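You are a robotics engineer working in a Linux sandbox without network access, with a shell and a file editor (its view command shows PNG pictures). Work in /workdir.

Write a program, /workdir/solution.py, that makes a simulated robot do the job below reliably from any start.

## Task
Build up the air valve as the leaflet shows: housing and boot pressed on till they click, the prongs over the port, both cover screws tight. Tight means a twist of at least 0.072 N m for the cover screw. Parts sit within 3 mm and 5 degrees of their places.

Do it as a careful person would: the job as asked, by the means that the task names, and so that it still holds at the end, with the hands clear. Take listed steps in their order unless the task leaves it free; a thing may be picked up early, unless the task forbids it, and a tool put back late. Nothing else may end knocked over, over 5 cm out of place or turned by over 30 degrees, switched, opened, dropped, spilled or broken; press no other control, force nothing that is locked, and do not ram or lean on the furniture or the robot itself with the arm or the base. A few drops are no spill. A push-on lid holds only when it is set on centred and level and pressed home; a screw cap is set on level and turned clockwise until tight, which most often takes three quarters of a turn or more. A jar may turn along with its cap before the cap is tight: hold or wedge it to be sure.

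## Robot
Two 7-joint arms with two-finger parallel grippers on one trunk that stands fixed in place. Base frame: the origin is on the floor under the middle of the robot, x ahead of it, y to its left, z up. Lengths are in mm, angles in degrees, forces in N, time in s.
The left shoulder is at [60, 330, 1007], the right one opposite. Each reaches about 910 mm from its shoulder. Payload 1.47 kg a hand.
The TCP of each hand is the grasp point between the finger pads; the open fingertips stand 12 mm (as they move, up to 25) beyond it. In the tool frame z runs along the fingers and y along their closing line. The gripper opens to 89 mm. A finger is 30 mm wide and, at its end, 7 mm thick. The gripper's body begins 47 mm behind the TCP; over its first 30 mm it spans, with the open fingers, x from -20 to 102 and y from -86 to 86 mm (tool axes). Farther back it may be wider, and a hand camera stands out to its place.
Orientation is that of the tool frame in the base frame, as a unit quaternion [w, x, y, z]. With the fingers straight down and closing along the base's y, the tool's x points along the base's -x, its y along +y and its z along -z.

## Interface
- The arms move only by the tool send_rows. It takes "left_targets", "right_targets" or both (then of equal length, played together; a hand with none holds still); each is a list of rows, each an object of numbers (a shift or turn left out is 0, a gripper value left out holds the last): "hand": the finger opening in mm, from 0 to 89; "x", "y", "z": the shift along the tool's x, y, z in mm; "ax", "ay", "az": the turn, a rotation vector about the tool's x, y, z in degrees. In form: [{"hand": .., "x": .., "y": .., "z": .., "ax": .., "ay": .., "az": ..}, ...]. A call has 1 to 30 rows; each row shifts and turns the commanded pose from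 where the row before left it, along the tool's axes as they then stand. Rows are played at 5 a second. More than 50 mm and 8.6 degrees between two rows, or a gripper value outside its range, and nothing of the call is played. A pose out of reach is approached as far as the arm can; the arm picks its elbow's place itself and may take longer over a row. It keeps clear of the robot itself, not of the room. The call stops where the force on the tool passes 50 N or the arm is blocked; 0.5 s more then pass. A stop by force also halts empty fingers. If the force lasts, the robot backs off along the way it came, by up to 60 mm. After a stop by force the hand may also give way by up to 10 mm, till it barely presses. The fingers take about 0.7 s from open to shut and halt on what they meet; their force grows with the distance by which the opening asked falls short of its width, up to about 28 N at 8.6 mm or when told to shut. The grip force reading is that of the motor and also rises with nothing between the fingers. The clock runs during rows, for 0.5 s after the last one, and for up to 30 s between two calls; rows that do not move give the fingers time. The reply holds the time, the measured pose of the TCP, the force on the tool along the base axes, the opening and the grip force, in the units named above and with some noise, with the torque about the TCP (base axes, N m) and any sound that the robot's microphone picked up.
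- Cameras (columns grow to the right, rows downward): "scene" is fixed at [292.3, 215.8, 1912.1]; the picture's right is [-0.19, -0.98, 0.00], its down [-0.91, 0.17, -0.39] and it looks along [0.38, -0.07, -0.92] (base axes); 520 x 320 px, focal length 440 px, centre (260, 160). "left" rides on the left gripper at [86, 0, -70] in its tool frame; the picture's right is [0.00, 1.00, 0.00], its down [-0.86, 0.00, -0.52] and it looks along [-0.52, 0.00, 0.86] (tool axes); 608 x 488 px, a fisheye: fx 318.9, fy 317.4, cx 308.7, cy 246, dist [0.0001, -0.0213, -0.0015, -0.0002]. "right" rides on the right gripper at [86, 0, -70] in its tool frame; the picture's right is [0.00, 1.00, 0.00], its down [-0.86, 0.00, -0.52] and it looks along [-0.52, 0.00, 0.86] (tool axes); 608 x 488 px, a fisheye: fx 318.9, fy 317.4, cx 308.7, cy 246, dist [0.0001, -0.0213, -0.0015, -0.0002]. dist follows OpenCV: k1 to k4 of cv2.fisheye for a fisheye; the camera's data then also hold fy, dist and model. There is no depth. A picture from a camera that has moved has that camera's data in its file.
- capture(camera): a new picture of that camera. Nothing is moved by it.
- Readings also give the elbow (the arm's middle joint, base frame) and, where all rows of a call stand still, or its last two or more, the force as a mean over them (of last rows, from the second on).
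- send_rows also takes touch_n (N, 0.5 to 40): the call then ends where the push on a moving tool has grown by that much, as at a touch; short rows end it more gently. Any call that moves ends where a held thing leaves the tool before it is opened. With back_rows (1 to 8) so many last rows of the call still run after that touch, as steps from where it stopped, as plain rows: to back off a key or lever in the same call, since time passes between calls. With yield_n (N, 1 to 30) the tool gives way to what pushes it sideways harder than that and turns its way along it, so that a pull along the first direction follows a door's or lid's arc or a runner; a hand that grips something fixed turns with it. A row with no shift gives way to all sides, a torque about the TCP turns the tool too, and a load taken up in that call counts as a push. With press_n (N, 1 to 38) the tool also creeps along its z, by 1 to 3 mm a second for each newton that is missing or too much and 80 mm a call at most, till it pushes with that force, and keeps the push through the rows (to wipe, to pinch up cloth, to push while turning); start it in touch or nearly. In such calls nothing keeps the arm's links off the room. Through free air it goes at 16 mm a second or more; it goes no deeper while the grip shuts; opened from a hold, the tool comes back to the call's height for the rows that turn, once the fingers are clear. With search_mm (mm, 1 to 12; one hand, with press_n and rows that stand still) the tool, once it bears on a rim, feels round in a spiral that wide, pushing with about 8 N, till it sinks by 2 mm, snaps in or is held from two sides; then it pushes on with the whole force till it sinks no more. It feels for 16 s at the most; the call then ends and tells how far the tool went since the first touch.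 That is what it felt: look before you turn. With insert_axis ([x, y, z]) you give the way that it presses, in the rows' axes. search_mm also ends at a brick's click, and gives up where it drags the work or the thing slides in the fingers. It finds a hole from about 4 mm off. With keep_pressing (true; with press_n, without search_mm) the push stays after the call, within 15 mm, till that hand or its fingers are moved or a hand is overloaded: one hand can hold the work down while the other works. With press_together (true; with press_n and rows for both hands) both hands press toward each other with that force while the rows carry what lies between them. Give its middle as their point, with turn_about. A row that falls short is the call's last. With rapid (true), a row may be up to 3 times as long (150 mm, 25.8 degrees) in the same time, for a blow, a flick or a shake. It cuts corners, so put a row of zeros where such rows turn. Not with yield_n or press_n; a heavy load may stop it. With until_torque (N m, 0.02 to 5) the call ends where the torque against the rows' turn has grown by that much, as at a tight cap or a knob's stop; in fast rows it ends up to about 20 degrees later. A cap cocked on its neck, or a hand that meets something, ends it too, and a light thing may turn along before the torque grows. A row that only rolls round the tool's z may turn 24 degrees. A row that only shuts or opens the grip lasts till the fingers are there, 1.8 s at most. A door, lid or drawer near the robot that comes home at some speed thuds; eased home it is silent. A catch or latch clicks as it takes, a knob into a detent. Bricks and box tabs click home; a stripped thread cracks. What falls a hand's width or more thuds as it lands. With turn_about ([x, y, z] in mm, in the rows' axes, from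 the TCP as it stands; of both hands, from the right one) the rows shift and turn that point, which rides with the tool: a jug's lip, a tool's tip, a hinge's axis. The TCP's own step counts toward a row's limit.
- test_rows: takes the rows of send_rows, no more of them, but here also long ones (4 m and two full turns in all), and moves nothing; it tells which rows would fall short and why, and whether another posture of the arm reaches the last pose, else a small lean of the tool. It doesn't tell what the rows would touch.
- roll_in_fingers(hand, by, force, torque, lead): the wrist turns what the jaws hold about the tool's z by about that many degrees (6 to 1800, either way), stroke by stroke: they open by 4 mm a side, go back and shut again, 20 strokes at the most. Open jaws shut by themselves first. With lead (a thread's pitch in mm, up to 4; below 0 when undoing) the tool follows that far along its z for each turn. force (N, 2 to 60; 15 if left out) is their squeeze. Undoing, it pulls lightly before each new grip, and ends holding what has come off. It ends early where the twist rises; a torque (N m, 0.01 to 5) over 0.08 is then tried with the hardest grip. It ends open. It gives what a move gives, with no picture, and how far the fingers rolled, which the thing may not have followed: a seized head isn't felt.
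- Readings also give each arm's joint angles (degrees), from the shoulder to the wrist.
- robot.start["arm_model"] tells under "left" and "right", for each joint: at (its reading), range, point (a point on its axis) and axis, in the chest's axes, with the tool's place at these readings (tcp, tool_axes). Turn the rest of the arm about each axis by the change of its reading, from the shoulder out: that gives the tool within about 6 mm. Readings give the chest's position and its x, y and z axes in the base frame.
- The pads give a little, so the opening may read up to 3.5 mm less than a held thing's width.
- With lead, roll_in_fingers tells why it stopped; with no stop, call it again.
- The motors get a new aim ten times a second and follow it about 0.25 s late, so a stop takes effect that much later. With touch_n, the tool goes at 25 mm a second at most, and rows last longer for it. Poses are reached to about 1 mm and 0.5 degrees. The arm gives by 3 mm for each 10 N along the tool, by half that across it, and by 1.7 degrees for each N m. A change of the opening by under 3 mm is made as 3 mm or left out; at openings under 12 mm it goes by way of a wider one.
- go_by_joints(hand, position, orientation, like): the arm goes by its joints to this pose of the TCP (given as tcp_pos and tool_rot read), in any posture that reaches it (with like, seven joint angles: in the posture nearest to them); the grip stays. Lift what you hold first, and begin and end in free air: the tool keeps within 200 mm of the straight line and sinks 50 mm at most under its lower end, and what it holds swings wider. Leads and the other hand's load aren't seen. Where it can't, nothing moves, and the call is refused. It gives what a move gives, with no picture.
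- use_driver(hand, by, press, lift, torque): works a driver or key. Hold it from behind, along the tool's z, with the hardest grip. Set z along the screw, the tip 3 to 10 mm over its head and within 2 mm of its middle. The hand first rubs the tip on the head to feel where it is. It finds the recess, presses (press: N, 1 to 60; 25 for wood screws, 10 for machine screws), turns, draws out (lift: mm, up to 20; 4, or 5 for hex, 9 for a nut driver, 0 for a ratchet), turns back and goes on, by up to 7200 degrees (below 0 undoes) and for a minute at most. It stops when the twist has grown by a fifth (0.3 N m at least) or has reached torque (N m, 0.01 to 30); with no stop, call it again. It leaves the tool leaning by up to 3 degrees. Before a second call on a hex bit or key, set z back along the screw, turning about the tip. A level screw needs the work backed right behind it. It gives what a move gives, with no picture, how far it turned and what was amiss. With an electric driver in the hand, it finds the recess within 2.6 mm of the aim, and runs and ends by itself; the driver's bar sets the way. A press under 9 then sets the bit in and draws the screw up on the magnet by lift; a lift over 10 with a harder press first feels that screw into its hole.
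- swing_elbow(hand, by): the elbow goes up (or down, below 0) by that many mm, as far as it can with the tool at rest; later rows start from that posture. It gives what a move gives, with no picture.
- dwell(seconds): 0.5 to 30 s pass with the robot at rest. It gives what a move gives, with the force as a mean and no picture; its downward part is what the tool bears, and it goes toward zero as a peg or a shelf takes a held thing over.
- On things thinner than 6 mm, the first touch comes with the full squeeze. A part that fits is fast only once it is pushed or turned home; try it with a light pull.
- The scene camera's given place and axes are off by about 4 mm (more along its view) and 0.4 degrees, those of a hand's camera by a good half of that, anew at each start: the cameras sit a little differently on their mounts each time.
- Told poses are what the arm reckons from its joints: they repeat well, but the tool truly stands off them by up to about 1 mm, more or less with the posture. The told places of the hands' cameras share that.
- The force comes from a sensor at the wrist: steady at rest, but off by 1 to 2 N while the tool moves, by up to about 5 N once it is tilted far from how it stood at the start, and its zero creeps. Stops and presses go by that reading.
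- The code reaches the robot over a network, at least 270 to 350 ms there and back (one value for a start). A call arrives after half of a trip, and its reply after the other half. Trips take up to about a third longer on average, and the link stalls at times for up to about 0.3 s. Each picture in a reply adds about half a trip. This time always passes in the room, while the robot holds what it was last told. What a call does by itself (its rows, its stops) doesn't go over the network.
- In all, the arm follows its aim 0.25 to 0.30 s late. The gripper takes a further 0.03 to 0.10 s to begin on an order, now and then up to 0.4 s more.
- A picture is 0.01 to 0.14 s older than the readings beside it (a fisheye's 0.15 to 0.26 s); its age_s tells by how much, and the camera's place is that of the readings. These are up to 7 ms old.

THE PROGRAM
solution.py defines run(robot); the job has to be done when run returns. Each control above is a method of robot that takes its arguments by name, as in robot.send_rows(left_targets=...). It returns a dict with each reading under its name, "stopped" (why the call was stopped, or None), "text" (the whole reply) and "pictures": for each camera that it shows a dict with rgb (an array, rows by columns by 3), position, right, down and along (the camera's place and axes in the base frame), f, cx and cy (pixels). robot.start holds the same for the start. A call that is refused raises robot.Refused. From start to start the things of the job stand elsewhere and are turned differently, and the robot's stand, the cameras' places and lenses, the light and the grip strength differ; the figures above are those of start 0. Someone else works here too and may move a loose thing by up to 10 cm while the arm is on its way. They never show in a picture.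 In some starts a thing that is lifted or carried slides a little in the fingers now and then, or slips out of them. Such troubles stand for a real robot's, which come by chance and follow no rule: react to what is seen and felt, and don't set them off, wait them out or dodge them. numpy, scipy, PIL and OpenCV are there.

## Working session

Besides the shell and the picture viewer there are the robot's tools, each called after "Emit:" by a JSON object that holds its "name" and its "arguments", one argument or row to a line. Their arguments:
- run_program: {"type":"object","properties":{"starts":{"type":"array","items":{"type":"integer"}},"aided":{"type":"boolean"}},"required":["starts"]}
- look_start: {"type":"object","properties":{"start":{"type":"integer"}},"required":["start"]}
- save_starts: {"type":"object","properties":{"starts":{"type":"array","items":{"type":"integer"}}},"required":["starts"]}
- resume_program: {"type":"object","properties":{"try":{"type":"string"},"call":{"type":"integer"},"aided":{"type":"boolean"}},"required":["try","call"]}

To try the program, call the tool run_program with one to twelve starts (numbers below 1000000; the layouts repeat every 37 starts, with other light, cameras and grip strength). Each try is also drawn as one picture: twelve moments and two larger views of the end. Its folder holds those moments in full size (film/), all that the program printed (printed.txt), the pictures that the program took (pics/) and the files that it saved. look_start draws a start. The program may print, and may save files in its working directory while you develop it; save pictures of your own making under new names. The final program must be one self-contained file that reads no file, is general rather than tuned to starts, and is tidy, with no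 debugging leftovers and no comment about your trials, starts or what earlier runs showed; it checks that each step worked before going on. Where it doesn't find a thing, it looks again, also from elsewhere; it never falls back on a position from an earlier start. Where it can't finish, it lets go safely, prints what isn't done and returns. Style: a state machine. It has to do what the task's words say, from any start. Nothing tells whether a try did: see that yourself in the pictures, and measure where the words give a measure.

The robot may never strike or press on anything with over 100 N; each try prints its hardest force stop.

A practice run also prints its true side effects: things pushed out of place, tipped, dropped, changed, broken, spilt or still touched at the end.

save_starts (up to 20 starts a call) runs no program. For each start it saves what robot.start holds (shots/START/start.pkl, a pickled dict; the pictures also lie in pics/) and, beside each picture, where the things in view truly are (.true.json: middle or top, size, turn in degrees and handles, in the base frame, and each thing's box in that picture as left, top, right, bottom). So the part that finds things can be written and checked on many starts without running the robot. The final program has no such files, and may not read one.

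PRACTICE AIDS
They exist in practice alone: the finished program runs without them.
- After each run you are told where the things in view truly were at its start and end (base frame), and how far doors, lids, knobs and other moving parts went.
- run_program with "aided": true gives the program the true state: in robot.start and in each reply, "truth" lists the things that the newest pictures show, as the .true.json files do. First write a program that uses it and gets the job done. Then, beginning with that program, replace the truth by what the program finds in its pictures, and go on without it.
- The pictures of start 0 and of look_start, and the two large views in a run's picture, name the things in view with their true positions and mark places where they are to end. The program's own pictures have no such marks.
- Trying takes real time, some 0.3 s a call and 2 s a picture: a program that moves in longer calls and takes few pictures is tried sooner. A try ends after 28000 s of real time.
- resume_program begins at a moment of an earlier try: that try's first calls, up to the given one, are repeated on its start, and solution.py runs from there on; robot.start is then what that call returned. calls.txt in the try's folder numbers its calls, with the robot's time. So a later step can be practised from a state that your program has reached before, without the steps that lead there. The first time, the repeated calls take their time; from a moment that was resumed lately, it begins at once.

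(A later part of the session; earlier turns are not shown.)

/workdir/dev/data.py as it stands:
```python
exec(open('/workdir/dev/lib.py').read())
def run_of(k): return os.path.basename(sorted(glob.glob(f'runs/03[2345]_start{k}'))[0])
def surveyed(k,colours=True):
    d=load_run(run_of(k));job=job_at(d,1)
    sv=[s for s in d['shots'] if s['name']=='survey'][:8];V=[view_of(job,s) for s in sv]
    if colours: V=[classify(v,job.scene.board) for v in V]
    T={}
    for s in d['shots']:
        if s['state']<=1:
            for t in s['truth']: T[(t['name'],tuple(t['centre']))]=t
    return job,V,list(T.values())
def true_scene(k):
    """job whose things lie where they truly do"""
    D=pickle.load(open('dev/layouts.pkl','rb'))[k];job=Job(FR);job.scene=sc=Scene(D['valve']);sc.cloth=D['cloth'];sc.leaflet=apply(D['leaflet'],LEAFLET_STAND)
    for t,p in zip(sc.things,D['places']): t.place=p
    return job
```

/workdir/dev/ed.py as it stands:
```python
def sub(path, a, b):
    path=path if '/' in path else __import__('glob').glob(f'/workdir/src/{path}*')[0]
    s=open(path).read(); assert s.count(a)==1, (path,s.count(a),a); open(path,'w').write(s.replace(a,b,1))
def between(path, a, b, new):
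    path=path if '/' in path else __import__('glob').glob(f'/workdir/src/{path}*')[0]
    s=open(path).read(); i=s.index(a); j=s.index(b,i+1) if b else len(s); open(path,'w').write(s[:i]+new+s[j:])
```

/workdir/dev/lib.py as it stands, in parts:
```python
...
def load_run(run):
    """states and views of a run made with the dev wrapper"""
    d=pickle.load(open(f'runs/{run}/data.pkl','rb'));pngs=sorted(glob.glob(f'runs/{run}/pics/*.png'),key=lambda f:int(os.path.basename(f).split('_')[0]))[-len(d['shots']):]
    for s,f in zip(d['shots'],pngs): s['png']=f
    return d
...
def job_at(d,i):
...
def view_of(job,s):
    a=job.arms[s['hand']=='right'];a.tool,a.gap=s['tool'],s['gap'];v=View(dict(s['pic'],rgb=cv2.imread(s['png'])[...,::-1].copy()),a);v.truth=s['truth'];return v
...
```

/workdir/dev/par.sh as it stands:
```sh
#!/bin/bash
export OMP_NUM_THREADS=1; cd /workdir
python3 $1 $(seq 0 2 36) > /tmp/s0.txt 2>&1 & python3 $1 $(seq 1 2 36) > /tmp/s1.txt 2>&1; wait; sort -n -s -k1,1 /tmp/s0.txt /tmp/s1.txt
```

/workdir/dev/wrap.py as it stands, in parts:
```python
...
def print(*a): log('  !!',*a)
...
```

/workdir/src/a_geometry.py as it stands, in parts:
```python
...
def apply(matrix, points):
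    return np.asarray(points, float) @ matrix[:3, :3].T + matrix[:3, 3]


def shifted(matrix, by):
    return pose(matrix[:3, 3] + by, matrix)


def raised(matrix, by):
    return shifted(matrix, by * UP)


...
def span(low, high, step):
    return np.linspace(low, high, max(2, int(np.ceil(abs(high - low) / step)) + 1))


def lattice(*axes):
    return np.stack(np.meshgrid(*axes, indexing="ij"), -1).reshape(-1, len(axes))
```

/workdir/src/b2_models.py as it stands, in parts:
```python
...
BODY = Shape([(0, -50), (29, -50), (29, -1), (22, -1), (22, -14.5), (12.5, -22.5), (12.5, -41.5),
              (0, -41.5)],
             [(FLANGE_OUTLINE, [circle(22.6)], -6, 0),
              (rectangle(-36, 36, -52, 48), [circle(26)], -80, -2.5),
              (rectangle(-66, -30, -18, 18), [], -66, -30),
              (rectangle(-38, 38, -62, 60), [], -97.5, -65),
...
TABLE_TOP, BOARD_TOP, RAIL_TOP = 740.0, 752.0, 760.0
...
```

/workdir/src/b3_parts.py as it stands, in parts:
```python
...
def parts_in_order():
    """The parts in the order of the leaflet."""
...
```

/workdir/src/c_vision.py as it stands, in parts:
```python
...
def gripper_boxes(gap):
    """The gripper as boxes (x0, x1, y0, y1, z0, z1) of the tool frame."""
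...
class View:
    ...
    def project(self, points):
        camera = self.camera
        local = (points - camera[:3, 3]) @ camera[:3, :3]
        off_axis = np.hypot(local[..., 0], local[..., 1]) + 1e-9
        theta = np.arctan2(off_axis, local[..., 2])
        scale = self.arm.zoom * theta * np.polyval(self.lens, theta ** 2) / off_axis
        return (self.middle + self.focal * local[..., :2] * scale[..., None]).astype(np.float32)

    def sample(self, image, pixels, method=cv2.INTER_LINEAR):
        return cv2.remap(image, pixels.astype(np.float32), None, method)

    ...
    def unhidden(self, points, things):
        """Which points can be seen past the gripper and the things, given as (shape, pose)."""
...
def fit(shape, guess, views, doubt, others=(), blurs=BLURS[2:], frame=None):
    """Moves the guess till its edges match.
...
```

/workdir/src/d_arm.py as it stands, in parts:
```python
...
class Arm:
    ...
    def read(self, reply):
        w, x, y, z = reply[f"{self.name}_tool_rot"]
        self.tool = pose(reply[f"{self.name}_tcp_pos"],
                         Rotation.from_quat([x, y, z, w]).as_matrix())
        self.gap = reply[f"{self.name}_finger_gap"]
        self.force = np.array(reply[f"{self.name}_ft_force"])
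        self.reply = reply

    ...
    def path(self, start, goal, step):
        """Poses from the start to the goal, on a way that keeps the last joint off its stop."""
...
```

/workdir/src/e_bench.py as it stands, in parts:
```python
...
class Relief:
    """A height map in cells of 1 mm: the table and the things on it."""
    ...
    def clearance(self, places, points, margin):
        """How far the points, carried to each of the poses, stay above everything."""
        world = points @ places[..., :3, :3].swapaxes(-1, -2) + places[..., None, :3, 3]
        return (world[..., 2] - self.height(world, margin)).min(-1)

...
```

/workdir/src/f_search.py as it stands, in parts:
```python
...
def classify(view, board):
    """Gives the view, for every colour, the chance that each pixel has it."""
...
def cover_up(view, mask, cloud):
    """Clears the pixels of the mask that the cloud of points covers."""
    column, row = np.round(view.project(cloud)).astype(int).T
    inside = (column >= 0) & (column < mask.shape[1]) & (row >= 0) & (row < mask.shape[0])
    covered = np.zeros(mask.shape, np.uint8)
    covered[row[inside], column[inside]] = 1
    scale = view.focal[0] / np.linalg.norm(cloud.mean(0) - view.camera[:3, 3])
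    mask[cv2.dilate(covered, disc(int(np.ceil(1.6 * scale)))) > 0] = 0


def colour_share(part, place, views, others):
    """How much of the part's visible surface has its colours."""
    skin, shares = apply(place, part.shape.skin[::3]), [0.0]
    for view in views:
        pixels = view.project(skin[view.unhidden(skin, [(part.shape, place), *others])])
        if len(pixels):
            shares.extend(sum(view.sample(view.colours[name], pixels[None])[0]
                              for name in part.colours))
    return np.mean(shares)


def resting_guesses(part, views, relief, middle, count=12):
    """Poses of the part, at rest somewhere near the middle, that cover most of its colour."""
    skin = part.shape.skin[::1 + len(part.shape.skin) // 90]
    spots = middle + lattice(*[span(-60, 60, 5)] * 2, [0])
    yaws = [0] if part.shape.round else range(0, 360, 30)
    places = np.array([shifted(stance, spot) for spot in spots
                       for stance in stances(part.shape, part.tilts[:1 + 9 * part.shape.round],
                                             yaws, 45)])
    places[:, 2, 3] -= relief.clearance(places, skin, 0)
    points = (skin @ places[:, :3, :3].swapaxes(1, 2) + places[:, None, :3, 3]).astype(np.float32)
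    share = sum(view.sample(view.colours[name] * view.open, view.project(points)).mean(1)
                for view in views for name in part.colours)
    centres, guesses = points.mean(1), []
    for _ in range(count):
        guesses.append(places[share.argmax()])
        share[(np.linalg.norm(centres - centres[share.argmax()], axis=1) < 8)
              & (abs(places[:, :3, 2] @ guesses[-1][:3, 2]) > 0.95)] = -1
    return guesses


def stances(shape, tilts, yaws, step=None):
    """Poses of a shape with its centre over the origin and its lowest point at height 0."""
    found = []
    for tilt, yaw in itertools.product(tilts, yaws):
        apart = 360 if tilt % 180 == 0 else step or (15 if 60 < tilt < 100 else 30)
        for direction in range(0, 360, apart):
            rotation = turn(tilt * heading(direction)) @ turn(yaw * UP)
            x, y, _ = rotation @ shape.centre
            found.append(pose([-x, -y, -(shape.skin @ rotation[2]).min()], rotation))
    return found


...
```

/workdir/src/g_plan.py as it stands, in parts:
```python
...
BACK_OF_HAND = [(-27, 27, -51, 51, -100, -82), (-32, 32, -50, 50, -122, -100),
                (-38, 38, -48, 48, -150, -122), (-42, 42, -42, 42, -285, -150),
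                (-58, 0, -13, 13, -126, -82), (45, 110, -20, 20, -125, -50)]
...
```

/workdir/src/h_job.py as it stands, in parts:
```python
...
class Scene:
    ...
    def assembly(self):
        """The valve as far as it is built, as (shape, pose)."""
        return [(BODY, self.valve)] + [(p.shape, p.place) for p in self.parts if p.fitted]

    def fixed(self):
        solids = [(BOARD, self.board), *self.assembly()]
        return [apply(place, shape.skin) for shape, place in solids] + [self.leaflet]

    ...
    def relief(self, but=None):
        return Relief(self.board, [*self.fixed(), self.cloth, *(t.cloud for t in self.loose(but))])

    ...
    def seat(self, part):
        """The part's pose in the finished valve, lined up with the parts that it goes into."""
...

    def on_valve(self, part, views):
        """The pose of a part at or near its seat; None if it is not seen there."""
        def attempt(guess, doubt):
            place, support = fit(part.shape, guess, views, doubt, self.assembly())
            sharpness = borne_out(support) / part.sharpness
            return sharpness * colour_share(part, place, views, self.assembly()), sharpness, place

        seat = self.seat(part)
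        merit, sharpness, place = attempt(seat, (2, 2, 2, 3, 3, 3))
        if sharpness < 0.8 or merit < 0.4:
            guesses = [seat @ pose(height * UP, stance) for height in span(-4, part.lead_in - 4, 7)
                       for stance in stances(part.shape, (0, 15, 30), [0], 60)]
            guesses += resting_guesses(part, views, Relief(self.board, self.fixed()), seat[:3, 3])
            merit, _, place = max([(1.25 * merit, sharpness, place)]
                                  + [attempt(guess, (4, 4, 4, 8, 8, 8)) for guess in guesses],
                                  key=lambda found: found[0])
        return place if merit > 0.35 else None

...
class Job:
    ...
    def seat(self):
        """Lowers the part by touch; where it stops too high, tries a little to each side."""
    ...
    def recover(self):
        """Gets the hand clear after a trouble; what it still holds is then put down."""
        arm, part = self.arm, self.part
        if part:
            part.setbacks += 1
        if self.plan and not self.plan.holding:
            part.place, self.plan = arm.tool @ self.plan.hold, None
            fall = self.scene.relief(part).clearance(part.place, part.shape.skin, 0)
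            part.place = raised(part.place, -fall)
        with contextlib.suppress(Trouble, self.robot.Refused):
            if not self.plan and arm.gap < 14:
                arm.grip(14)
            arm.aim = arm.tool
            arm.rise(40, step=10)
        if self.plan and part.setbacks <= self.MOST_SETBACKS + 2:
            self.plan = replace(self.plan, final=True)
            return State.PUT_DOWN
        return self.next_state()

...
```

```bash
cd /workdir; cat > /tmp/e.py <<'E'
import sys;sys.path.insert(0,'dev');from ed import *
between('f','def resting_guesses','def stances','''def resting_guesses(part, views, masks, relief, middle):
    """Poses of the part, at rest on the valve near the middle, that cover much of its colour."""
    skin = part.shape.skin[::1 + len(part.shape.skin) // 90]
    spots = middle + lattice(*[span(-60, 60, 5)] * 2, [0])
    yaws = [0] if part.shape.round else range(0, 360, 30)
    places = np.array([shifted(stance, spot) for spot in spots
                       for stance in stances(part.shape, part.tilts[:1 + 9 * part.shape.round],
                                             yaws, 45)])
    places[:, 2, 3] -= relief.clearance(places, skin, 0)
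    points = (skin @ places[:, :3, :3].swapaxes(1, 2) + places[:, None, :3, 3]).astype(np.float32)
    share = sum(view.sample(view.colours[name] * mask, view.project(points)).mean(1)
                for view, mask in zip(views, masks) for name in part.colours) / len(views)
    centres, guesses = points.mean(1), []
    share[centres[:, 2] < BOARD_TOP + 80] = 0
    while len(guesses) < 12 and share.max() > 0.3:
        guesses.append(places[share.argmax()])
        share[(np.linalg.norm(centres - centres[share.argmax()], axis=1) < 8)
              & (abs(places[:, :3, 2] @ guesses[-1][:3, 2]) > 0.95)] = 0
    return guesses


''')
sub('f','''    """Clears the pixels of the mask that the cloud of points covers."""
''','''    """Clears the pixels of the mask that the cloud of points covers."""
    if not len(cloud):
        return
''')
sub('h','''            guesses += resting_guesses(part, views, Relief(self.board, self.fixed()), seat[:3, 3])
''','''            guesses += resting_guesses(part, views, [self.unlike(part, view) for view in views],
                                       Relief(self.board, self.fixed()), seat[:3, 3])
''')
sub('h','''    def on_valve(self, part, views):''','''    def unlike(self, part, view):
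        """A mask of the view, without those pieces of the valve that have the part's colours."""
        mask, alike = view.open.copy(), [(BODY, self.valve)] * ("steel" in part.colours)
        alike += [(p.shape, p.place) for p in self.parts if p.fitted and p.colours == part.colours]
        for shape, place in alike:
            skin = apply(place, shape.skin)
            cover_up(view, mask, skin[view.unhidden(skin, self.assembly())])
        return mask

    def on_valve(self, part, views):''')
E
cat dev/ed.py; python3 /tmp/e.py; export OMP_NUM_THREADS=1; (python3 dev/t_verify2.py a; python3 dev/t_verify2.py 037_start35) > /tmp/a.txt 2>&1 & python3 dev/t_verify2.py 037_start12 037_start13 > /tmp/b.txt 2>&1; wait; cat /tmp/a.txt /tmp/b.txt
```

```text
def sub(path, a, b):
    path=path if '/' in path else __import__('glob').glob(f'/workdir/src/{path}*')[0]
    s=open(path).read(); assert s.count(a)==1, (path,s.count(a),a); open(path,'w').write(s.replace(a,b,1))
def between(path, a, b, new):
    path=path if '/' in path else __import__('glob').glob(f'/workdir/src/{path}*')[0]
    s=open(path).read(); i=s.index(a); j=s.index(b,i+1) if b else len(s); open(path,'w').write(s[:i]+new+s[j:])
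037_start3 41 rubber buffer  (array([22.59, 16.06, 53.56]), 38) (array([21.89, 15.9 , 56.63]), 141) 8s
037_start3 45 rubber buffer  (array([22.9 , 16.02, 54.11]), 38) (array([21.89, 15.9 , 56.63]), 141) 11s
037_start3 47 rubber buffer  (array([22.89, 15.85, 54.29]), 38) (array([21.89, 15.9 , 56.63]), 141) 17s
037_start13 45 rubber buffer  (array([-1.38,  1.19, 62.3 ]), 20) (array([-0.91,  1.01, 62.61]), 22) 17s
037_start35 19 inlet poppet MISSING None False 19s
037_start35 24 fibre gasket MISSING None False 6s
037_start35 29 piston housing MISSING None False 14s
037_start35 36 piston spring MISSING None False 14s
037_start35 41 valve piston MISSING None False 12s
037_start35 46 rubber buffer MISSING None False 9s
037_start35 51 thrust ring MISSING None False 5s
037_start35 56 top cover MISSING None False 9s
037_start35 61 cover screw MISSING None False 7s
037_start35 66 cover screw MISSING (array([  1.56, -50.71,  52.61]), 42) False 11s
037_start35 81 plunger MISSING None False 6s
037_start35 86 dust boot MISSING None False 14s
037_start12 11 inlet poppet MISSING None False 12s
037_start12 16 fibre gasket MISSING None False 5s
037_start12 21 piston housing MISSING None False 17s
037_start12 34 piston spring MISSING None False 17s
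037_start12 39 valve piston MISSING None False 21s
037_start12 44 rubber buffer MISSING None False 10s
037_start12 49 thrust ring MISSING None False 4s
037_start12 54 top cover MISSING None False 9s
037_start12 65 cover screw MISSING (array([ 0.72, 52.69, 45.85]), 42) False 5s
037_start12 70 cover screw MISSING None False 7s
037_start12 85 plunger MISSING None False 5s
037_start12 96 dust boot MISSING None False 15s
037_start13 14 inlet poppet MISSING None False 14s
037_start13 19 fibre gasket MISSING None False 6s
037_start13 24 piston housing MISSING None False 16s
037_start13 31 piston spring MISSING None False 19s
037_start13 36 valve piston MISSING None False 11s
037_start13 45 rubber buffer MISSING None False 5s
037_start13 54 thrust ring MISSING None False 6s
037_start13 59 top cover MISSING None False 8s
037_start13 64 cover screw MISSING None False 5s
037_start13 69 cover screw MISSING (array([  2.4 , -54.07,  47.29]), 37) False 5s
037_start13 78 plunger MISSING None False 4s
037_start13 83 dust boot MISSING None False 8s
```

```bash
cd /workdir; cat > /tmp/e.py <<'E'
import sys;sys.path.insert(0,'dev');from ed import *
between('f','def colour_share','def resting_guesses','''def colour_share(part, place, views, masks, others):
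    """How much of the part's visible surface has its colours; masked pixels count little."""
    skin, shares, weights = apply(place, part.shape.skin[::3]), [0.0], [1.0]
    for view, mask in zip(views, masks):
        pixels = view.project(skin[view.unhidden(skin, [(part.shape, place), *others])])[None]
        if pixels.size:
            shares.extend(sum(view.sample(view.colours[name], pixels)[0] for name in part.colours))
            weights.extend(0.15 + view.sample(mask, pixels)[0])
    return np.average(shares, weights=weights)


''')
between('h','''        def attempt(guess, doubt):''','''        merit, sharpness, place = attempt(seat''','''        def attempt(guess, doubt):
            place, support = fit(part.shape, guess, views, doubt, self.assembly())
            sharpness = borne_out(support) / part.sharpness
            share = colour_share(part, place, views, masks, self.assembly())
            return sharpness * share, sharpness, place

        seat, masks = self.seat(part), [self.unlike(part, view) for view in views]
''')
sub('h','''            guesses += resting_guesses(part, views, [self.unlike(part, view) for view in views],
                                       Relief(self.board, self.fixed()), seat[:3, 3])
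''','''            guesses += resting_guesses(part, views, masks, Relief(self.board, self.fixed()),
                                       seat[:3, 3])
''')
E
python3 /tmp/e.py
cat > dev/t_verify4.py <<'E'
exec(open('/workdir/dev/lib.py').read())
D={};M=[]
_cs=colour_share;_bo=borne_out
def borne_out(s): M.append([_bo(s)]);return M[-1][0]
def colour_share(*a): M[-1].append(_cs(*a));return M[-1][-1]
def test(run,i,missing=False):
    d=D[run];job=job_at(d,i);sc=job.scene;part=job.part;j=i
    if missing: j=max(k for k in range(i) if d['states'][k]['state']=='verify')
    S=[s for s in d['shots'] if s['state']==j];V=[classify(view_of(job,s),sc.board) for s in S];M.clear()
    pl=sc.on_valve(part,V);b=max(M,key=lambda m:m[0]*m[1])
    return f"{'-' if pl is None else 'seen'} s{b[0]/part.sharpness:.2f} c{b[1]:.2f} n{len(M)}"
for run in sys.argv[1:]:
    d=D[run]=load_run(run);seen=set()
    for i,st in enumerate(d['states']):
        if st['state']=='verify':
            k=st['scene']['part'];name=parts_in_order()[k].name
            print(run,i,name,test(run,i),'| missing:',test(run,i,True) if seen and k not in seen and k in (5,9,10,11) else '',flush=True)
            seen.add(k)
E
export OMP_NUM_THREADS=1; python3 dev/t_verify4.py 037_start35 037_start3 > /tmp/a.txt 2>&1 & python3 dev/t_verify4.py 037_start12 037_start13 > /tmp/b.txt 2>&1; wait; cat /tmp/a.txt /tmp/b.txt | sed 's/037_start//; s/| missing: $//'
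```

```text
35 14 inlet spring seen s1.00 c0.85 n1 
35 19 inlet poppet seen s1.00 c0.66 n1 
35 24 fibre gasket seen s1.09 c0.77 n1 
35 29 piston housing seen s1.29 c0.79 n1 
35 31 piston housing seen s1.28 c0.78 n1 
35 36 piston spring seen s1.09 c0.84 n1 
35 41 valve piston seen s1.17 c0.89 n1 | missing: - s0.50 c0.30 n92
35 46 rubber buffer seen s1.14 c0.56 n1 
35 51 thrust ring seen s1.12 c0.68 n1 
35 56 top cover seen s1.17 c0.78 n1 
35 61 cover screw seen s1.62 c0.80 n1 | missing: - s0.50 c0.10 n40
35 66 cover screw seen s1.63 c0.69 n1 | missing: - s0.72 c0.37 n52
35 81 plunger seen s1.44 c0.27 n53 | missing: - s0.71 c0.04 n53
35 86 dust boot seen s0.86 c0.69 n1 
35 88 dust boot seen s0.76 c0.67 n91 
3 9 inlet spring seen s0.96 c0.89 n1 
3 14 inlet poppet seen s1.00 c0.62 n1 
3 19 fibre gasket seen s1.23 c0.82 n1 
3 24 piston housing seen s1.30 c0.83 n1 
3 26 piston housing seen s1.27 c0.83 n1 
3 31 piston spring seen s1.19 c0.90 n1 
3 36 valve piston seen s1.11 c0.94 n1 | missing: - s0.46 c0.33 n104
3 41 rubber buffer seen s0.89 c0.58 n78 
3 45 rubber buffer seen s0.91 c0.60 n78 
3 47 rubber buffer seen s0.96 c0.57 n78 
3 51 rubber buffer seen s0.93 c0.57 n78 
3 53 rubber buffer seen s0.84 c0.53 n78 
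3 55 rubber buffer seen s0.95 c0.58 n78 
12 6 inlet spring seen s0.99 c0.85 n1 
12 11 inlet poppet seen s0.96 c0.60 n1 
12 16 fibre gasket seen s1.21 c0.79 n1 
12 21 piston housing seen s1.34 c0.76 n1 
12 23 piston housing seen s1.31 c0.76 n1 
12 34 piston spring seen s1.23 c0.85 n1 
12 39 valve piston seen s1.11 c0.90 n1 | missing: - s0.29 c0.41 n94
12 44 rubber buffer seen s1.02 c0.58 n1 
12 49 thrust ring seen s1.04 c0.69 n1 
12 54 top cover seen s1.01 c0.74 n1 
12 65 cover screw seen s1.22 c0.70 n1 | missing: - s0.83 c0.29 n40
12 70 cover screw seen s1.67 c0.74 n1 | missing: - s0.35 c0.15 n40
12 85 plunger seen s1.27 c0.28 n53 | missing: - s0.29 c0.14 n53
12 96 dust boot seen s0.81 c0.64 n91 
12 98 dust boot seen s0.85 c0.62 n91 
13 9 inlet spring seen s1.24 c0.82 n1 
13 14 inlet poppet seen s0.89 c0.66 n1 
13 19 fibre gasket seen s1.14 c0.81 n1 
13 24 piston housing seen s1.35 c0.75 n1 
13 26 piston housing seen s1.38 c0.74 n1 
13 31 piston spring seen s1.36 c0.84 n1 
13 36 valve piston seen s1.15 c0.80 n1 | missing: - s0.47 c0.26 n104
13 45 rubber buffer seen s1.03 c0.55 n78 
13 49 rubber buffer seen s1.23 c0.46 n1 
13 54 thrust ring seen s1.14 c0.72 n1 
13 59 top cover seen s1.10 c0.62 n1 
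13 64 cover screw seen s1.45 c0.75 n1 | missing: - s0.62 c0.31 n52
13 69 cover screw seen s1.55 c0.81 n1 | missing: - s1.52 c0.20 n52
13 78 plunger seen s1.64 c0.27 n1 | missing: - s0.47 c0.13 n53
13 83 dust boot seen s0.90 c0.60 n1 
13 85 dust boot seen s0.90 c0.61 n1 
```

```bash
cd /workdir; cat > /tmp/e.py <<'E'
import sys;sys.path.insert(0,'dev');from ed import *
sub('h','''            return sharpness * share, sharpness, place
''','''            return min(sharpness, 1.25) * share / np.sqrt(part.solidity), sharpness, place
''')
sub('h','if sharpness < 0.8 or merit < 0.4:','if sharpness < 0.8 or merit < 0.45:')
sub('h','return place if merit > 0.35 else None','return place if merit > 0.4 else None')
sub('h','''            part.place = raised(part.place, -fall)
''','''            part.place = raised(part.place, -fall)
        elif part and not self.plan and not part.fitted and part.setbacks % 5 == 4:
            part.place = None       # what was taken for it may be something else
''')
E
python3 /tmp/e.py; cat dev/t_screw.py dev/t_dbg.py; (LIM=8 dev/par.sh dev/t_plan2.py > /tmp/plan.txt; echo done) 2>&1 | tail -1; cat /tmp/plan.txt | cut -c1-260
```

```text
exec(open('/workdir/dev/t_plan2.py').read().split("if __name__")[0])
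for k in map(int,sys.argv[1:]):
    if k not in (0,2,3,5,9,14,15,18,19,22,27,30,32,34,35): continue
    job=true_scene(k);sc=job.scene;B=sc.board[:3,3];res={}
    screws=[p for p in sc.parts if p.shape is SCREW]
    for stage in ('late',):
        if stage=='late':
            for p in sc.parts[:9]: p.place=sc.seat(p);p.fitted=True
        for p in screws:
            t0=time.time();P=Planner(p,sc.valve@pose(p.seat),sc.relief(p),job.arms);st={s:P.starts(p.place,s.skews) for s in p.sites}
            T=[t for t in (P.taking(g,st[g.site]) for g in P.grasps) if t]
            b=min(T,key=lambda t:t.cost) if T else None
            res.setdefault(p,[]).append(f"{stage} {len(T)}"+(f" {b.arm.name[0]} s{p.sites.index(b.site)} pt{angle(b.pick[:3,2],-UP):.0f} tw{twist_of(b.pick):.0f} o{b.opening:.0f} c{b.cost:.1f}" if b else '')+f' {time.time()-t0:.0f}s')
    for p in screws: print(k,f"B{B[0]:.0f},{B[1]:.0f} b{bearing(p.place[:3,2]):.0f} {(apply(p.place,[0,0,9])[:2]-B[:2]).round().astype(int)}",' | '.join(res[p]),flush=True)
exec(open('/workdir/dev/data.py').read())
NAMESB=['pad','back','tiplink','link','knuckle']*2+['body','hand','wrist','cable','cam']
def boxes(gap): return np.array([*gripper_boxes(gap),*BACK_OF_HAND],float)
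for k in map(int,sys.argv[1:]):
    if k not in (0,14,18,27,30,32,9): continue
    job=true_scene(k);sc=job.scene;B=sc.board[:3,3]
    for p in sc.parts[:int(os.environ.get("N",9))]: p.place=sc.seat(p);p.fitted=True
    for p in [p for p in sc.parts if p.shape is SCREW]:
        c=apply(p.place,[0,0,11])
        if not (abs(c[1]-B[1])<90 and abs(c[0]-B[0])>70) or tilt_of(p.place)>170: continue
        R=sc.relief(p);P=Planner(p,sc.valve@pose(p.seat),R,job.arms);out=[]
        for si,site in enumerate(p.sites):
          st=P.starts(p.place,site.skews);g=round(max(site.width+3,12))
          for arm in job.arms:
            tools=np.vstack([st@t for t,_ in site.tools(p.shape)]);tools=tools[np.isfinite(arm.effort_of_lift(tools,6))]
            if not len(tools): continue
            tools=tools[(tools[:,2,:3]@hand_corners(g).T+tools[:,2,3:]).min(1)>p.cloud[:,2].min()-2.5]
            tools=tools[forearm_clearance(arm,R,tools)>0]
            M=np.zeros((len(tools),len(NAMESB)))
            if not len(tools): continue
            for j,b in enumerate(boxes(g)):
                pts=box_points(b,10 if b[5]<-5 else 4,edges_only=b[5]>-5);m=np.full(len(tools),-20.);left=np.arange(len(tools))
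                for mg in (-12,-8,-5,-3,-2,-1,0,1,3):
                    good=R.clearance(tools[left],pts,mg)>(-1 if b[5]>-5 else 2);left=left[good];m[left]=mg
                    if not len(left): break
                M[:,j]=m
            s_=M.min(1)+.02*M.sum(1);i=s_.argmax();t=tools[i]
            out.append((s_[i],f"   {arm.name[0]} s{si} dir{bearing(t[:3,2]):.0f} lean{angle(t[:3,2],-UP):.0f} roll{np.degrees(t[2,1]):.0f} camdir{bearing(t[:3,0]):.0f} up{t[2,0]:.1f} fa{forearm_clearance(arm,R,t[None])[0]:.0f} "+' '.join(f'{n}{m:.0f}' for n,m in zip(NAMESB,M[i]) if m<3)))
        print(k,f"B{B[0]:.0f},{B[1]:.0f} b{bearing(p.place[:3,2]):.0f} {(c[:2]-B[:2]).round().astype(int)}",*[o[1] for o in sorted(out,reverse=True)[:3]],sep='\n%d '%k,flush=True)
done
0 B695,129 screw t81 b100 [-107  -76] RELAY(r s8 tau80 pt1 tw180>90 o10 c15.8 ->t81 [-155 -140]) seat(l s0 tau81 pt0 tw-90>85 o10 c3.7) 4s
0 B695,129 screw t81 b30 [ 89 -10] NONE 3s
1 B646,79 spring t91 b178 [145 271] RELAY(l s1 tau85 pt12 tw-2>-30 o10 c31.4 ->t90 [-142  -85]) RELAY(r s1 tau25 pt65 tw-24>70 o10 c9.0 ->t0 [-154  -77]) seat(l s0 tau42 pt42 tw-90>-105 o10 c4.2) 15s
1 B646,79 screw t81 b-63 [-81 -78] RELAY(r s1 tau50 pt31 tw-63>110 o10 c6.2 ->t81 [-145  -86]) seat(l s0 tau81 pt0 tw-70>-125 o10 c3.6) 8s
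2 B695,130 cover t0 b0 [  57 -164] RELAY(l s0 tau23 pt23 tw-27>70 o10 c2.2 ->t0 [ 11 227]) seat(l s0 tau0 pt0 tw-65>15 o10 c0.3) 6s
2 B695,130 screw t81 b137 [151 -86] RELAY(r s8 tau30 pt51 tw47>-70 o10 c14.1 ->t81 [-151 -141]) seat(l s0 tau81 pt0 tw-70>85 o10 c3.6) 6s
3 B645,80 screw t81 b-89 [134 -92] RELAY(r s5 tau60 pt21 tw51>-30 o10 c8.8 ->t81 [-146  -83]) seat(l s0 tau81 pt0 tw-30>75 o10 c3.5) 8s
3 B645,80 screw t81 b-105 [148 -12] RELAY(l s5 tau110 pt29 tw115>-90 o10 c9.3 ->t81 [-154  -87]) seat(l s0 tau81 pt0 tw-90>-125 o10 c3.7) 8s
4 B645,-20 spring t0 b0 [140 172] RELAY(l s0 tau10 pt10 tw-10>-100 o10 c3.0 ->t0 [-154   54]) seat(r s0 tau5 pt5 tw40>50 o10 c2.1) 6s
4 B645,-20 screw t81 b-69 [ 130 -289] RELAY(r s1 tau85 pt4 tw111>70 o10 c5.7 ->t81 [-151   27]) seat(r s0 tau81 pt0 tw70>-70 o10 c3.6) 9s
5 B595,130 screw t81 b-106 [135 -46] seat(l s0 tau81 pt0 tw74>65 o6 c8.5) 0s
5 B595,130 screw t81 b-57 [ 109 -193] RELAY(r s5 tau85 pt4 tw163>50 o10 c9.3 ->t81 [-143 -101]) seat(r s0 tau81 pt0 tw50>-65 o10 c3.7) 8s
6 B545,-69 screw t81 b4 [-146 -177] RELAY(r s1 tau75 pt6 tw4>50 o10 c5.1 ->t81 [-13 125]) seat(r s0 tau81 pt0 tw50>-70 o10 c3.9) 16s
7 B595,30 spring t88 b-175 [-114  174] RELAY(l s2 tau60 pt32 tw5>90 o10 c7.6 ->t0 [-154  -30]) seat(r s0 tau5 pt5 tw40>40 o10 c2.4) 13s
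8 B545,-20 screw t81 b70 [ -20 -109] RELAY(r s6 tau115 pt34 tw-98>90 o10 c11.8 ->t81 [-148   27]) seat(r s0 tau81 pt0 tw90>-50 o10 c3.8) 7s
9 B645,-70 spring t0 b0 [-88 393] seat(l s0 tau5 pt5 tw-0>-35 o10 c8.2) 0s
9 B645,-70 screw t81 b144 [-70 -59] RELAY(l s5 tau50 pt31 tw-176>-110 o10 c9.4 ->t81 [-151   80]) seat(r s0 tau81 pt0 tw70>125 o10 c3.6) 8s
9 B645,-70 screw t81 b45 [ 77 -32] RELAY(r s7 tau140 pt59 tw100>-70 o5 c19.4 ->t81 [-157   80]) seat(r s0 tau81 pt0 tw110>-75 o10 c3.8) 5s
10 B595,31 screw t81 b26 [ 122 -134] RELAY(r s1 tau90 pt9 tw26>110 o10 c5.7 ->t81 [-145  -39]) seat(l s0 tau81 pt0 tw-70>60 o10 c3.6) 8s
13 B595,-20 screw t81 b-74 [146  19] RELAY(l s1 tau105 pt24 tw106>-70 o10 c6.4 ->t81 [-145    9]) seat(l s0 tau81 pt0 tw-70>-135 o10 c3.8) 8s
14 B695,81 screw t81 b-77 [ 113 -215] RELAY(r s7 tau100 pt19 tw-12>110 o10 c11.4 ->t81 [-150  -87]) seat(l s0 tau81 pt0 tw-70>80 o10 c3.7) 5s
14 B695,81 screw t81 b3 [146 -27] RELAY(l s7 tau135 pt54 tw-62>70 o10 c15.0 ->t81 [-157  -87]) seat(l s0 tau81 pt0 tw-110>-130 o10 c4.0) 5s
15 B695,130 spring t89 b-178 [-114  101] RELAY(r s1 tau25 pt64 tw2>10 o10 c9.2 ->t0 [-155 -131]) seat(l s0 tau42 pt42 tw-90>-105 o10 c4.3) 11s
15 B695,130 screw t81 b143 [ 158 -242] RELAY(r s5 tau50 pt31 tw-7>-30 o10 c9.5 ->t81 [-147 -136]) seat(l s0 tau81 pt0 tw-30>85 o10 c3.6) 10s
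15 B695,130 screw t81 b131 [ 154 -204] RELAY(r s5 tau45 pt36 tw-9>-50 o10 c10.2 ->t81 [-149 -138]) seat(l s0 tau81 pt0 tw-50>-125 o10 c3.6) 8s
16 B645,-69 housing t0 b0 [ 94 195] RELAY(l s1 tau0 pt0 tw97>-10 o10 c2.0 ->t0 [ 11 237]) seat(l s0 tau0 pt0 tw-10>-90 o10 c0.2) 3s
16 B645,-69 spring t90 b179 [-128   98] RELAY(r s2 tau35 pt56 tw4>90 o10 c8.2 ->t0 [-154   72]) seat(r s0 tau5 pt5 tw40>-5 o10 c2.2) 15s
16 B645,-69 screw t81 b86 [-127 -113] RELAY(r s1 tau60 pt21 tw86>110 o10 c6.2 ->t81 [-151   64]) seat(l s0 tau81 pt0 tw-70>70 o10 c3.7) 18s
17 B596,-20 screw t81 b-117 [ 135 -130] RELAY(r s1 tau80 pt1 tw63>70 o10 c5.2 ->t81 [-145   27]) seat(r s0 tau81 pt0 tw70>-60 o10 c3.7) 10s
18 B645,30 screw t81 b-33 [72 29] NONE 2s
18 B645,30 screw t81 b50 [ 125 -197] RELAY(r s1 tau95 pt14 tw50>110 o10 c5.9 ->t81 [-145  -38]) seat(l s0 tau81 pt0 tw-70>-130 o10 c3.7) 11s
19 B545,-70 spring t89 b2 [-152  223] RELAY(r s1 tau25 pt66 tw2>60 o10 c9.3 ->t0 [-154   83]) seat(r s0 tau42 pt42 tw90>75 o10 c3.9) 12s
19 B545,-70 screw t81 b130 [104  38] RELAY(r s5 tau80 pt1 tw90>50 o10 c9.1 ->t81 [-13 125]) seat(r s0 tau81 pt0 tw50>-70 o10 c3.9) 16s
19 B545,-70 screw t81 b-133 [ 98 -20] RELAY(r s5 tau85 pt4 tw17>50 o10 c9.2 ->t81 [-143   72]) seat(r s0 tau81 pt0 tw50>-50 o10 c3.7) 8s
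20 B545,30 spring t92 b0 [-150  184] RELAY(r s2 tau35 pt53 tw6>90 o10 c7.5 ->t0 [-154  -30]) seat(r s0 tau0 pt0 tw50>35 o10 c2.3) 14s
20 B545,30 boot t180 b-90 [  11 -408] RELAY(r s2 tau125 pt55 tw-120>90 o10 c10.1 ->t90 [-154  -20]) seat(l s1 tau60 pt30 tw-90>-140 o10 c4.7) 12s
21 B645,-20 spring t92 b6 [-152  349] RELAY(r s1 tau25 pt63 tw6>110 o10 c9.0 ->t0 [-154    0]) seat(l s0 tau42 pt42 tw-90>-125 o10 c4.3) 10s
21 B645,-20 screw t81 b-166 [ 166 -230] RELAY(r s1 tau55 pt26 tw14>-70 o10 c7.4 ->t81 [-151   10]) seat(l s0 tau81 pt0 tw-70>70 o10 c3.6) 8s
21 B645,-20 screw t81 b-53 [-136 -136] RELAY(l s1 tau80 pt1 tw-53>-90 o10 c6.2 ->t81 [-154   27]) seat(r s0 tau81 pt0 tw90>-70 o10 c3.7) 17s
22 B645,30 screw t81 b142 [ 146 -297] RELAY(r s1 tau75 pt6 tw-38>90 o10 c5.8 ->t81 [-148  -22]) seat(r s0 tau81 pt0 tw90>140 o10 c3.8) 9s
22 B645,30 screw t81 b-63 [83 -3] RELAY(r s4 tau25 pt56 tw97>-70 o10 c14.4 ->t81 [-145  -39]) seat(l s0 tau81 pt0 tw-70>-130 o10 c3.7) 6s
23 B696,81 spring t90 b176 [-116  196] RELAY(r s1 tau25 pt65 tw-4>70 o10 c9.0 ->t0 [-154  -79]) seat(l s0 tau42 pt42 tw-90>-115 o10 c4.3) 10s
23 B696,81 spring t0 b0 [130 146] RELAY(l s0 tau16 pt16 tw-10>-90 o10 c3.3 ->t0 [-154  -79]) seat(l s0 tau5 pt5 tw-30>-10 o10 c2.0) 4s
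23 B696,81 screw t81 b22 [ -46 -103] RELAY(l s1 tau115 pt34 tw-158>-90 o10 c8.3 ->t81 [-154  -88]) seat(l s0 tau81 pt0 tw-90>80 o10 c3.8) 7s
23 B696,81 screw t81 b-1 [ 123 -304] RELAY(r s1 tau100 pt19 tw-1>110 o10 c6.0 ->t81 [-151  -87]) seat(l s0 tau81 pt0 tw-70>-130 o10 c3.7) 9s
24 B595,130 screw t81 b163 [155 -92] RELAY(l s1 tau60 pt21 tw-17>50 o10 c6.7 ->t81 [-142 -101]) seat(r s0 tau81 pt0 tw50>-65 o10 c3.7) 10s
25 B695,-19 spring t92 b-86 [ 32 419] RELAY(l s2 tau55 pt33 tw94>70 o10 c13.0 ->t0 [-154   18]) seat(r s0 tau5 pt5 tw40>25 o10 c7.8) 12s
25 B695,-19 screw t81 b6 [ 131 -204] RELAY(r s1 tau105 pt24 tw6>110 o10 c6.4 ->t81 [-145    9]) seat(l s0 tau81 pt0 tw-70>80 o10 c3.7) 7s
25 B695,-19 screw t81 b65 [ 140 -289] RELAY(r s5 tau105 pt24 tw25>110 o10 c9.2 ->t81 [-145    9]) seat(l s0 tau81 pt0 tw-70>-145 o10 c3.8) 10s
26 B595,-70 spring t89 b-179 [-124  227] RELAY(l s2 tau60 pt31 tw1>90 o10 c7.6 ->t0 [-154   72]) seat(r s0 tau5 pt5 tw40>5 o10 c2.4) 19s
27 B695,-19 spring t0 b0 [ 62 271] RELAY(l s0 tau5 pt5 tw-10>-50 o10 c7.8 ->t0 [-154   18]) seat(r s0 tau5 pt5 tw40>25 o10 c7.8) 12s
27 B695,-19 screw t81 b-31 [ 130 -221] RELAY(r s1 tau105 pt24 tw149>70 o10 c6.7 ->t81 [-145   26]) seat(r s0 tau81 pt0 tw70>140 o10 c3.8) 11s
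27 B695,-19 screw t81 b83 [82  5] NONE 3s
28 B694,81 screw t81 b-163 [ 160 -163] RELAY(r s1 tau55 pt26 tw17>-30 o10 c7.0 ->t81 [-146  -83]) seat(l s0 tau81 pt0 tw-30>80 o10 c3.6) 7s
29 B644,30 screw t81 b7 [ 127 -190] RELAY(r s1 tau105 pt24 tw7>110 o10 c7.9 ->t81 [-151  -15]) seat(l s0 tau81 pt0 tw-70>70 o10 c3.6) 11s
29 B644,30 screw t81 b39 [-132  -44] RELAY(l s2 tau80 pt1 tw-141>-70 o10 c6.7 ->t81 [-145  -39]) seat(l s0 tau81 pt0 tw-70>-130 o10 c3.7) 10s
30 B645,-20 spring t90 b-142 [144 388] RELAY(l s1 tau45 pt45 tw38>-90 o10 c10.3 ->t14 [-154   15]) seat(r s0 tau42 pt42 tw90>115 o10 c4.2) 11s
30 B645,-20 screw t81 b114 [ 95 -16] NONE 3s
32 B695,-20 spring t0 b0 [ 10 383] RELAY(l s0 tau5 pt5 tw-0>-50 o10 c2.9 ->t0 [-154   18]) seat(r s0 tau5 pt5 tw40>40 o10 c2.8) 10s
32 B695,-20 screw t81 b108 [ 82 -24] NONE 2s
32 B695,-20 screw t180 b-90 [-117  -67] RELAY(l s2 tau165 pt15 tw-180>70 o10 c13.0 ->t100 [-151    9]) seat(l s0 tau81 pt0 tw-110>-145 o10 c4.1) 35s
33 B545,31 screw t81 b-101 [130  60] RELAY(l s2 tau80 pt1 tw-101>-50 o10 c6.8 ->t81 [  17 -125]) seat(l s0 tau81 pt0 tw-50>-135 o10 c3.9) 16s
34 B645,-70 screw t81 b-97 [-86 -52] RELAY(r s1 tau60 pt21 tw-97>90 o10 c7.3 ->t81 [-148   64]) seat(l s0 tau81 pt0 tw-90>70 o10 c3.8) 12s
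34 B645,-70 screw t81 b-91 [138 -40] RELAY(r s5 tau60 pt21 tw49>110 o10 c9.1 ->t81 [-151   81]) seat(r s0 tau81 pt0 tw110>-75 o10 c3.8) 9s
35 B595,31 screw t81 b-20 [124  -3] RELAY(l s3 tau95 pt14 tw-24>-110 o10 c9.1 ->t81 [-145  -22]) seat(r s0 tau81 pt0 tw70>135 o10 c3.8) 10s
35 B595,31 screw t81 b-101 [115  85] RELAY(l s8 tau70 pt11 tw-1>70 o10 c10.2 ->t81 [-145  -22]) seat(r s0 tau81 pt0 tw70>-60 o10 c3.7) 6s
36 B645,130 screw t81 b70 [ 125 -287] RELAY(r s1 tau95 pt14 tw70>110 o10 c6.0 ->t81 [-152 -139]) seat(l s0 tau81 pt0 tw-70>75 o10 c3.5) 8s
36 B645,130 screw t81 b-81 [-36 -85] RELAY(r s1 tau45 pt36 tw-81>110 o10 c7.6 ->t81 [-152 -139]) seat(l s0 tau81 pt0 tw-70>-115 o10 c3.6) 7s
```

```bash
cd /workdir; export OMP_NUM_THREADS=1; N=0 python3 dev/t_dbg.py 0 27 > /tmp/a.txt 2>&1 & N=0 python3 dev/t_dbg.py 32 18 30 9 > /tmp/b.txt 2>&1; wait; cat /tmp/a.txt /tmp/b.txt
```

```text
Traceback (most recent call last):
  File "/workdir/dev/t_dbg.py", line 26, in <module>
    M[:,j]=m
    ~^^^^^
IndexError: index 15 is out of bounds for axis 1 with size 15
Traceback (most recent call last):
  File "/workdir/dev/t_dbg.py", line 26, in <module>
    M[:,j]=m
    ~^^^^^
IndexError: index 15 is out of bounds for axis 1 with size 15
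```

```bash
cd /workdir; sed -i "s/\['body','hand','wrist','cable','cam'\]/['body','hand','hand2','hand3','wrist','cable','cam']/" dev/t_dbg.py; python3 - <<'E'
exec(open('/workdir/dev/lib.py').read())
print(gripper_boxes(12)); print(len(BACK_OF_HAND))
E
export OMP_NUM_THREADS=1; N=0 python3 dev/t_dbg.py 0 27 > /tmp/a.txt 2>&1 & N=0 python3 dev/t_dbg.py 32 18 30 9 > /tmp/b.txt 2>&1; wait; cat /tmp/a.txt /tmp/b.txt
```

```text
[[-16.   16.    6.   12.5 -15.2  25.8]
 [ -9.    9.    6.   18.  -15.2  16.8]
 [-16.   16.    4.   26.  -26.2 -14.2]
 [-16.   16.    0.   38.  -75.  -26.2]
 [ -9.    9.    0.   57.  -75.  -38.2]
 [-16.   16.  -12.5  -6.  -15.2  25.8]
 [ -9.    9.  -18.   -6.  -15.2  16.8]
 [-16.   16.  -26.   -4.  -26.2 -14.2]
 [-16.   16.  -38.    0.  -75.  -26.2]
 [ -9.    9.  -57.    0.  -75.  -38.2]
 [-25.   25.  -51.   51.  -82.  -46. ]]
6
0
0 B695,129 b100 [-109  -66]
0    r s8 dir-0 lean1 roll0 camdir180 up-0.0 fa234 pad1 pad1
0    l s8 dir-0 lean1 roll0 camdir180 up-0.0 fa234 pad1 pad1
0    r s7 dir-15 lean1 roll0 camdir165 up-0.0 fa235 pad-1
0
0 B695,129 b30 [98 -5]
0    l s8 dir-67 lean22 roll10 camdir-38 up0.3 fa114 pad-3 body0 cable-1
0    l s4 dir-33 lean14 roll10 camdir14 up0.2 fa116 cable-5
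0    l s7 dir-62 lean22 roll10 camdir-33 up0.3 fa112 pad1 cable-5
27
27 B695,-19 b83 [84 16]
27    r s8 dir8 lean19 roll-0 camdir8 up0.3 fa104 body-5 hand0 cable-8
27    r s7 dir18 lean19 roll-0 camdir18 up0.3 fa103 link-1 body-8 hand-1 cable-8
27    l s3 dir-83 lean51 roll-10 camdir-103 up0.8 fa95 back1 link-5 body-5 hand-5 cable-8
32
32 B695,-20 b108 [ 78 -14]
32    r s8 dir-2 lean16 roll-0 camdir-2 up0.3 fa114 body-1 cable-8
32    r s7 dir-7 lean16 roll-0 camdir-7 up0.3 fa116 body-8 cable-8
32    r s4 dir88 lean59 roll0 camdir88 up0.9 fa87 pad0 back1 link-8 knuckle-5 body-5 cable1
18
18 B645,30 b-33 [81 23]
18    l s7 dir12 lean4 roll-0 camdir12 up0.1 fa133 
18    l s5 dir2 lean4 roll-0 camdir2 up0.1 fa133 
18    l s4 dir-21 lean4 roll-0 camdir-21 up0.1 fa133 
30
30 B645,-20 b114 [90 -6]
30    r s8 dir24 lean9 roll0 camdir24 up0.2 fa125 
30    r s7 dir-11 lean6 roll-0 camdir-11 up0.1 fa132 
30    r s3 dir99 lean60 roll10 camdir121 up0.8 fa112 knuckle1 body1
9
9 B645,-70 b144 [-79 -52]
9    r s8 dir49 lean41 roll-0 camdir-131 up-0.7 fa204 
9    r s7 dir79 lean29 roll-0 camdir79 up0.5 fa193 
9    r s6 dir-28 lean41 roll-0 camdir152 up-0.7 fa205 
9
9 B645,-70 b45 [ 85 -24]
9    r s3 dir89 lean14 roll10 camdir-139 up-0.2 fa134 
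9    r s7 dir100 lean54 roll-0 camdir100 up0.8 fa135 pad1
9    r s8 dir-25 lean9 roll-0 camdir-25 up0.2 fa129 body1 cam1
```

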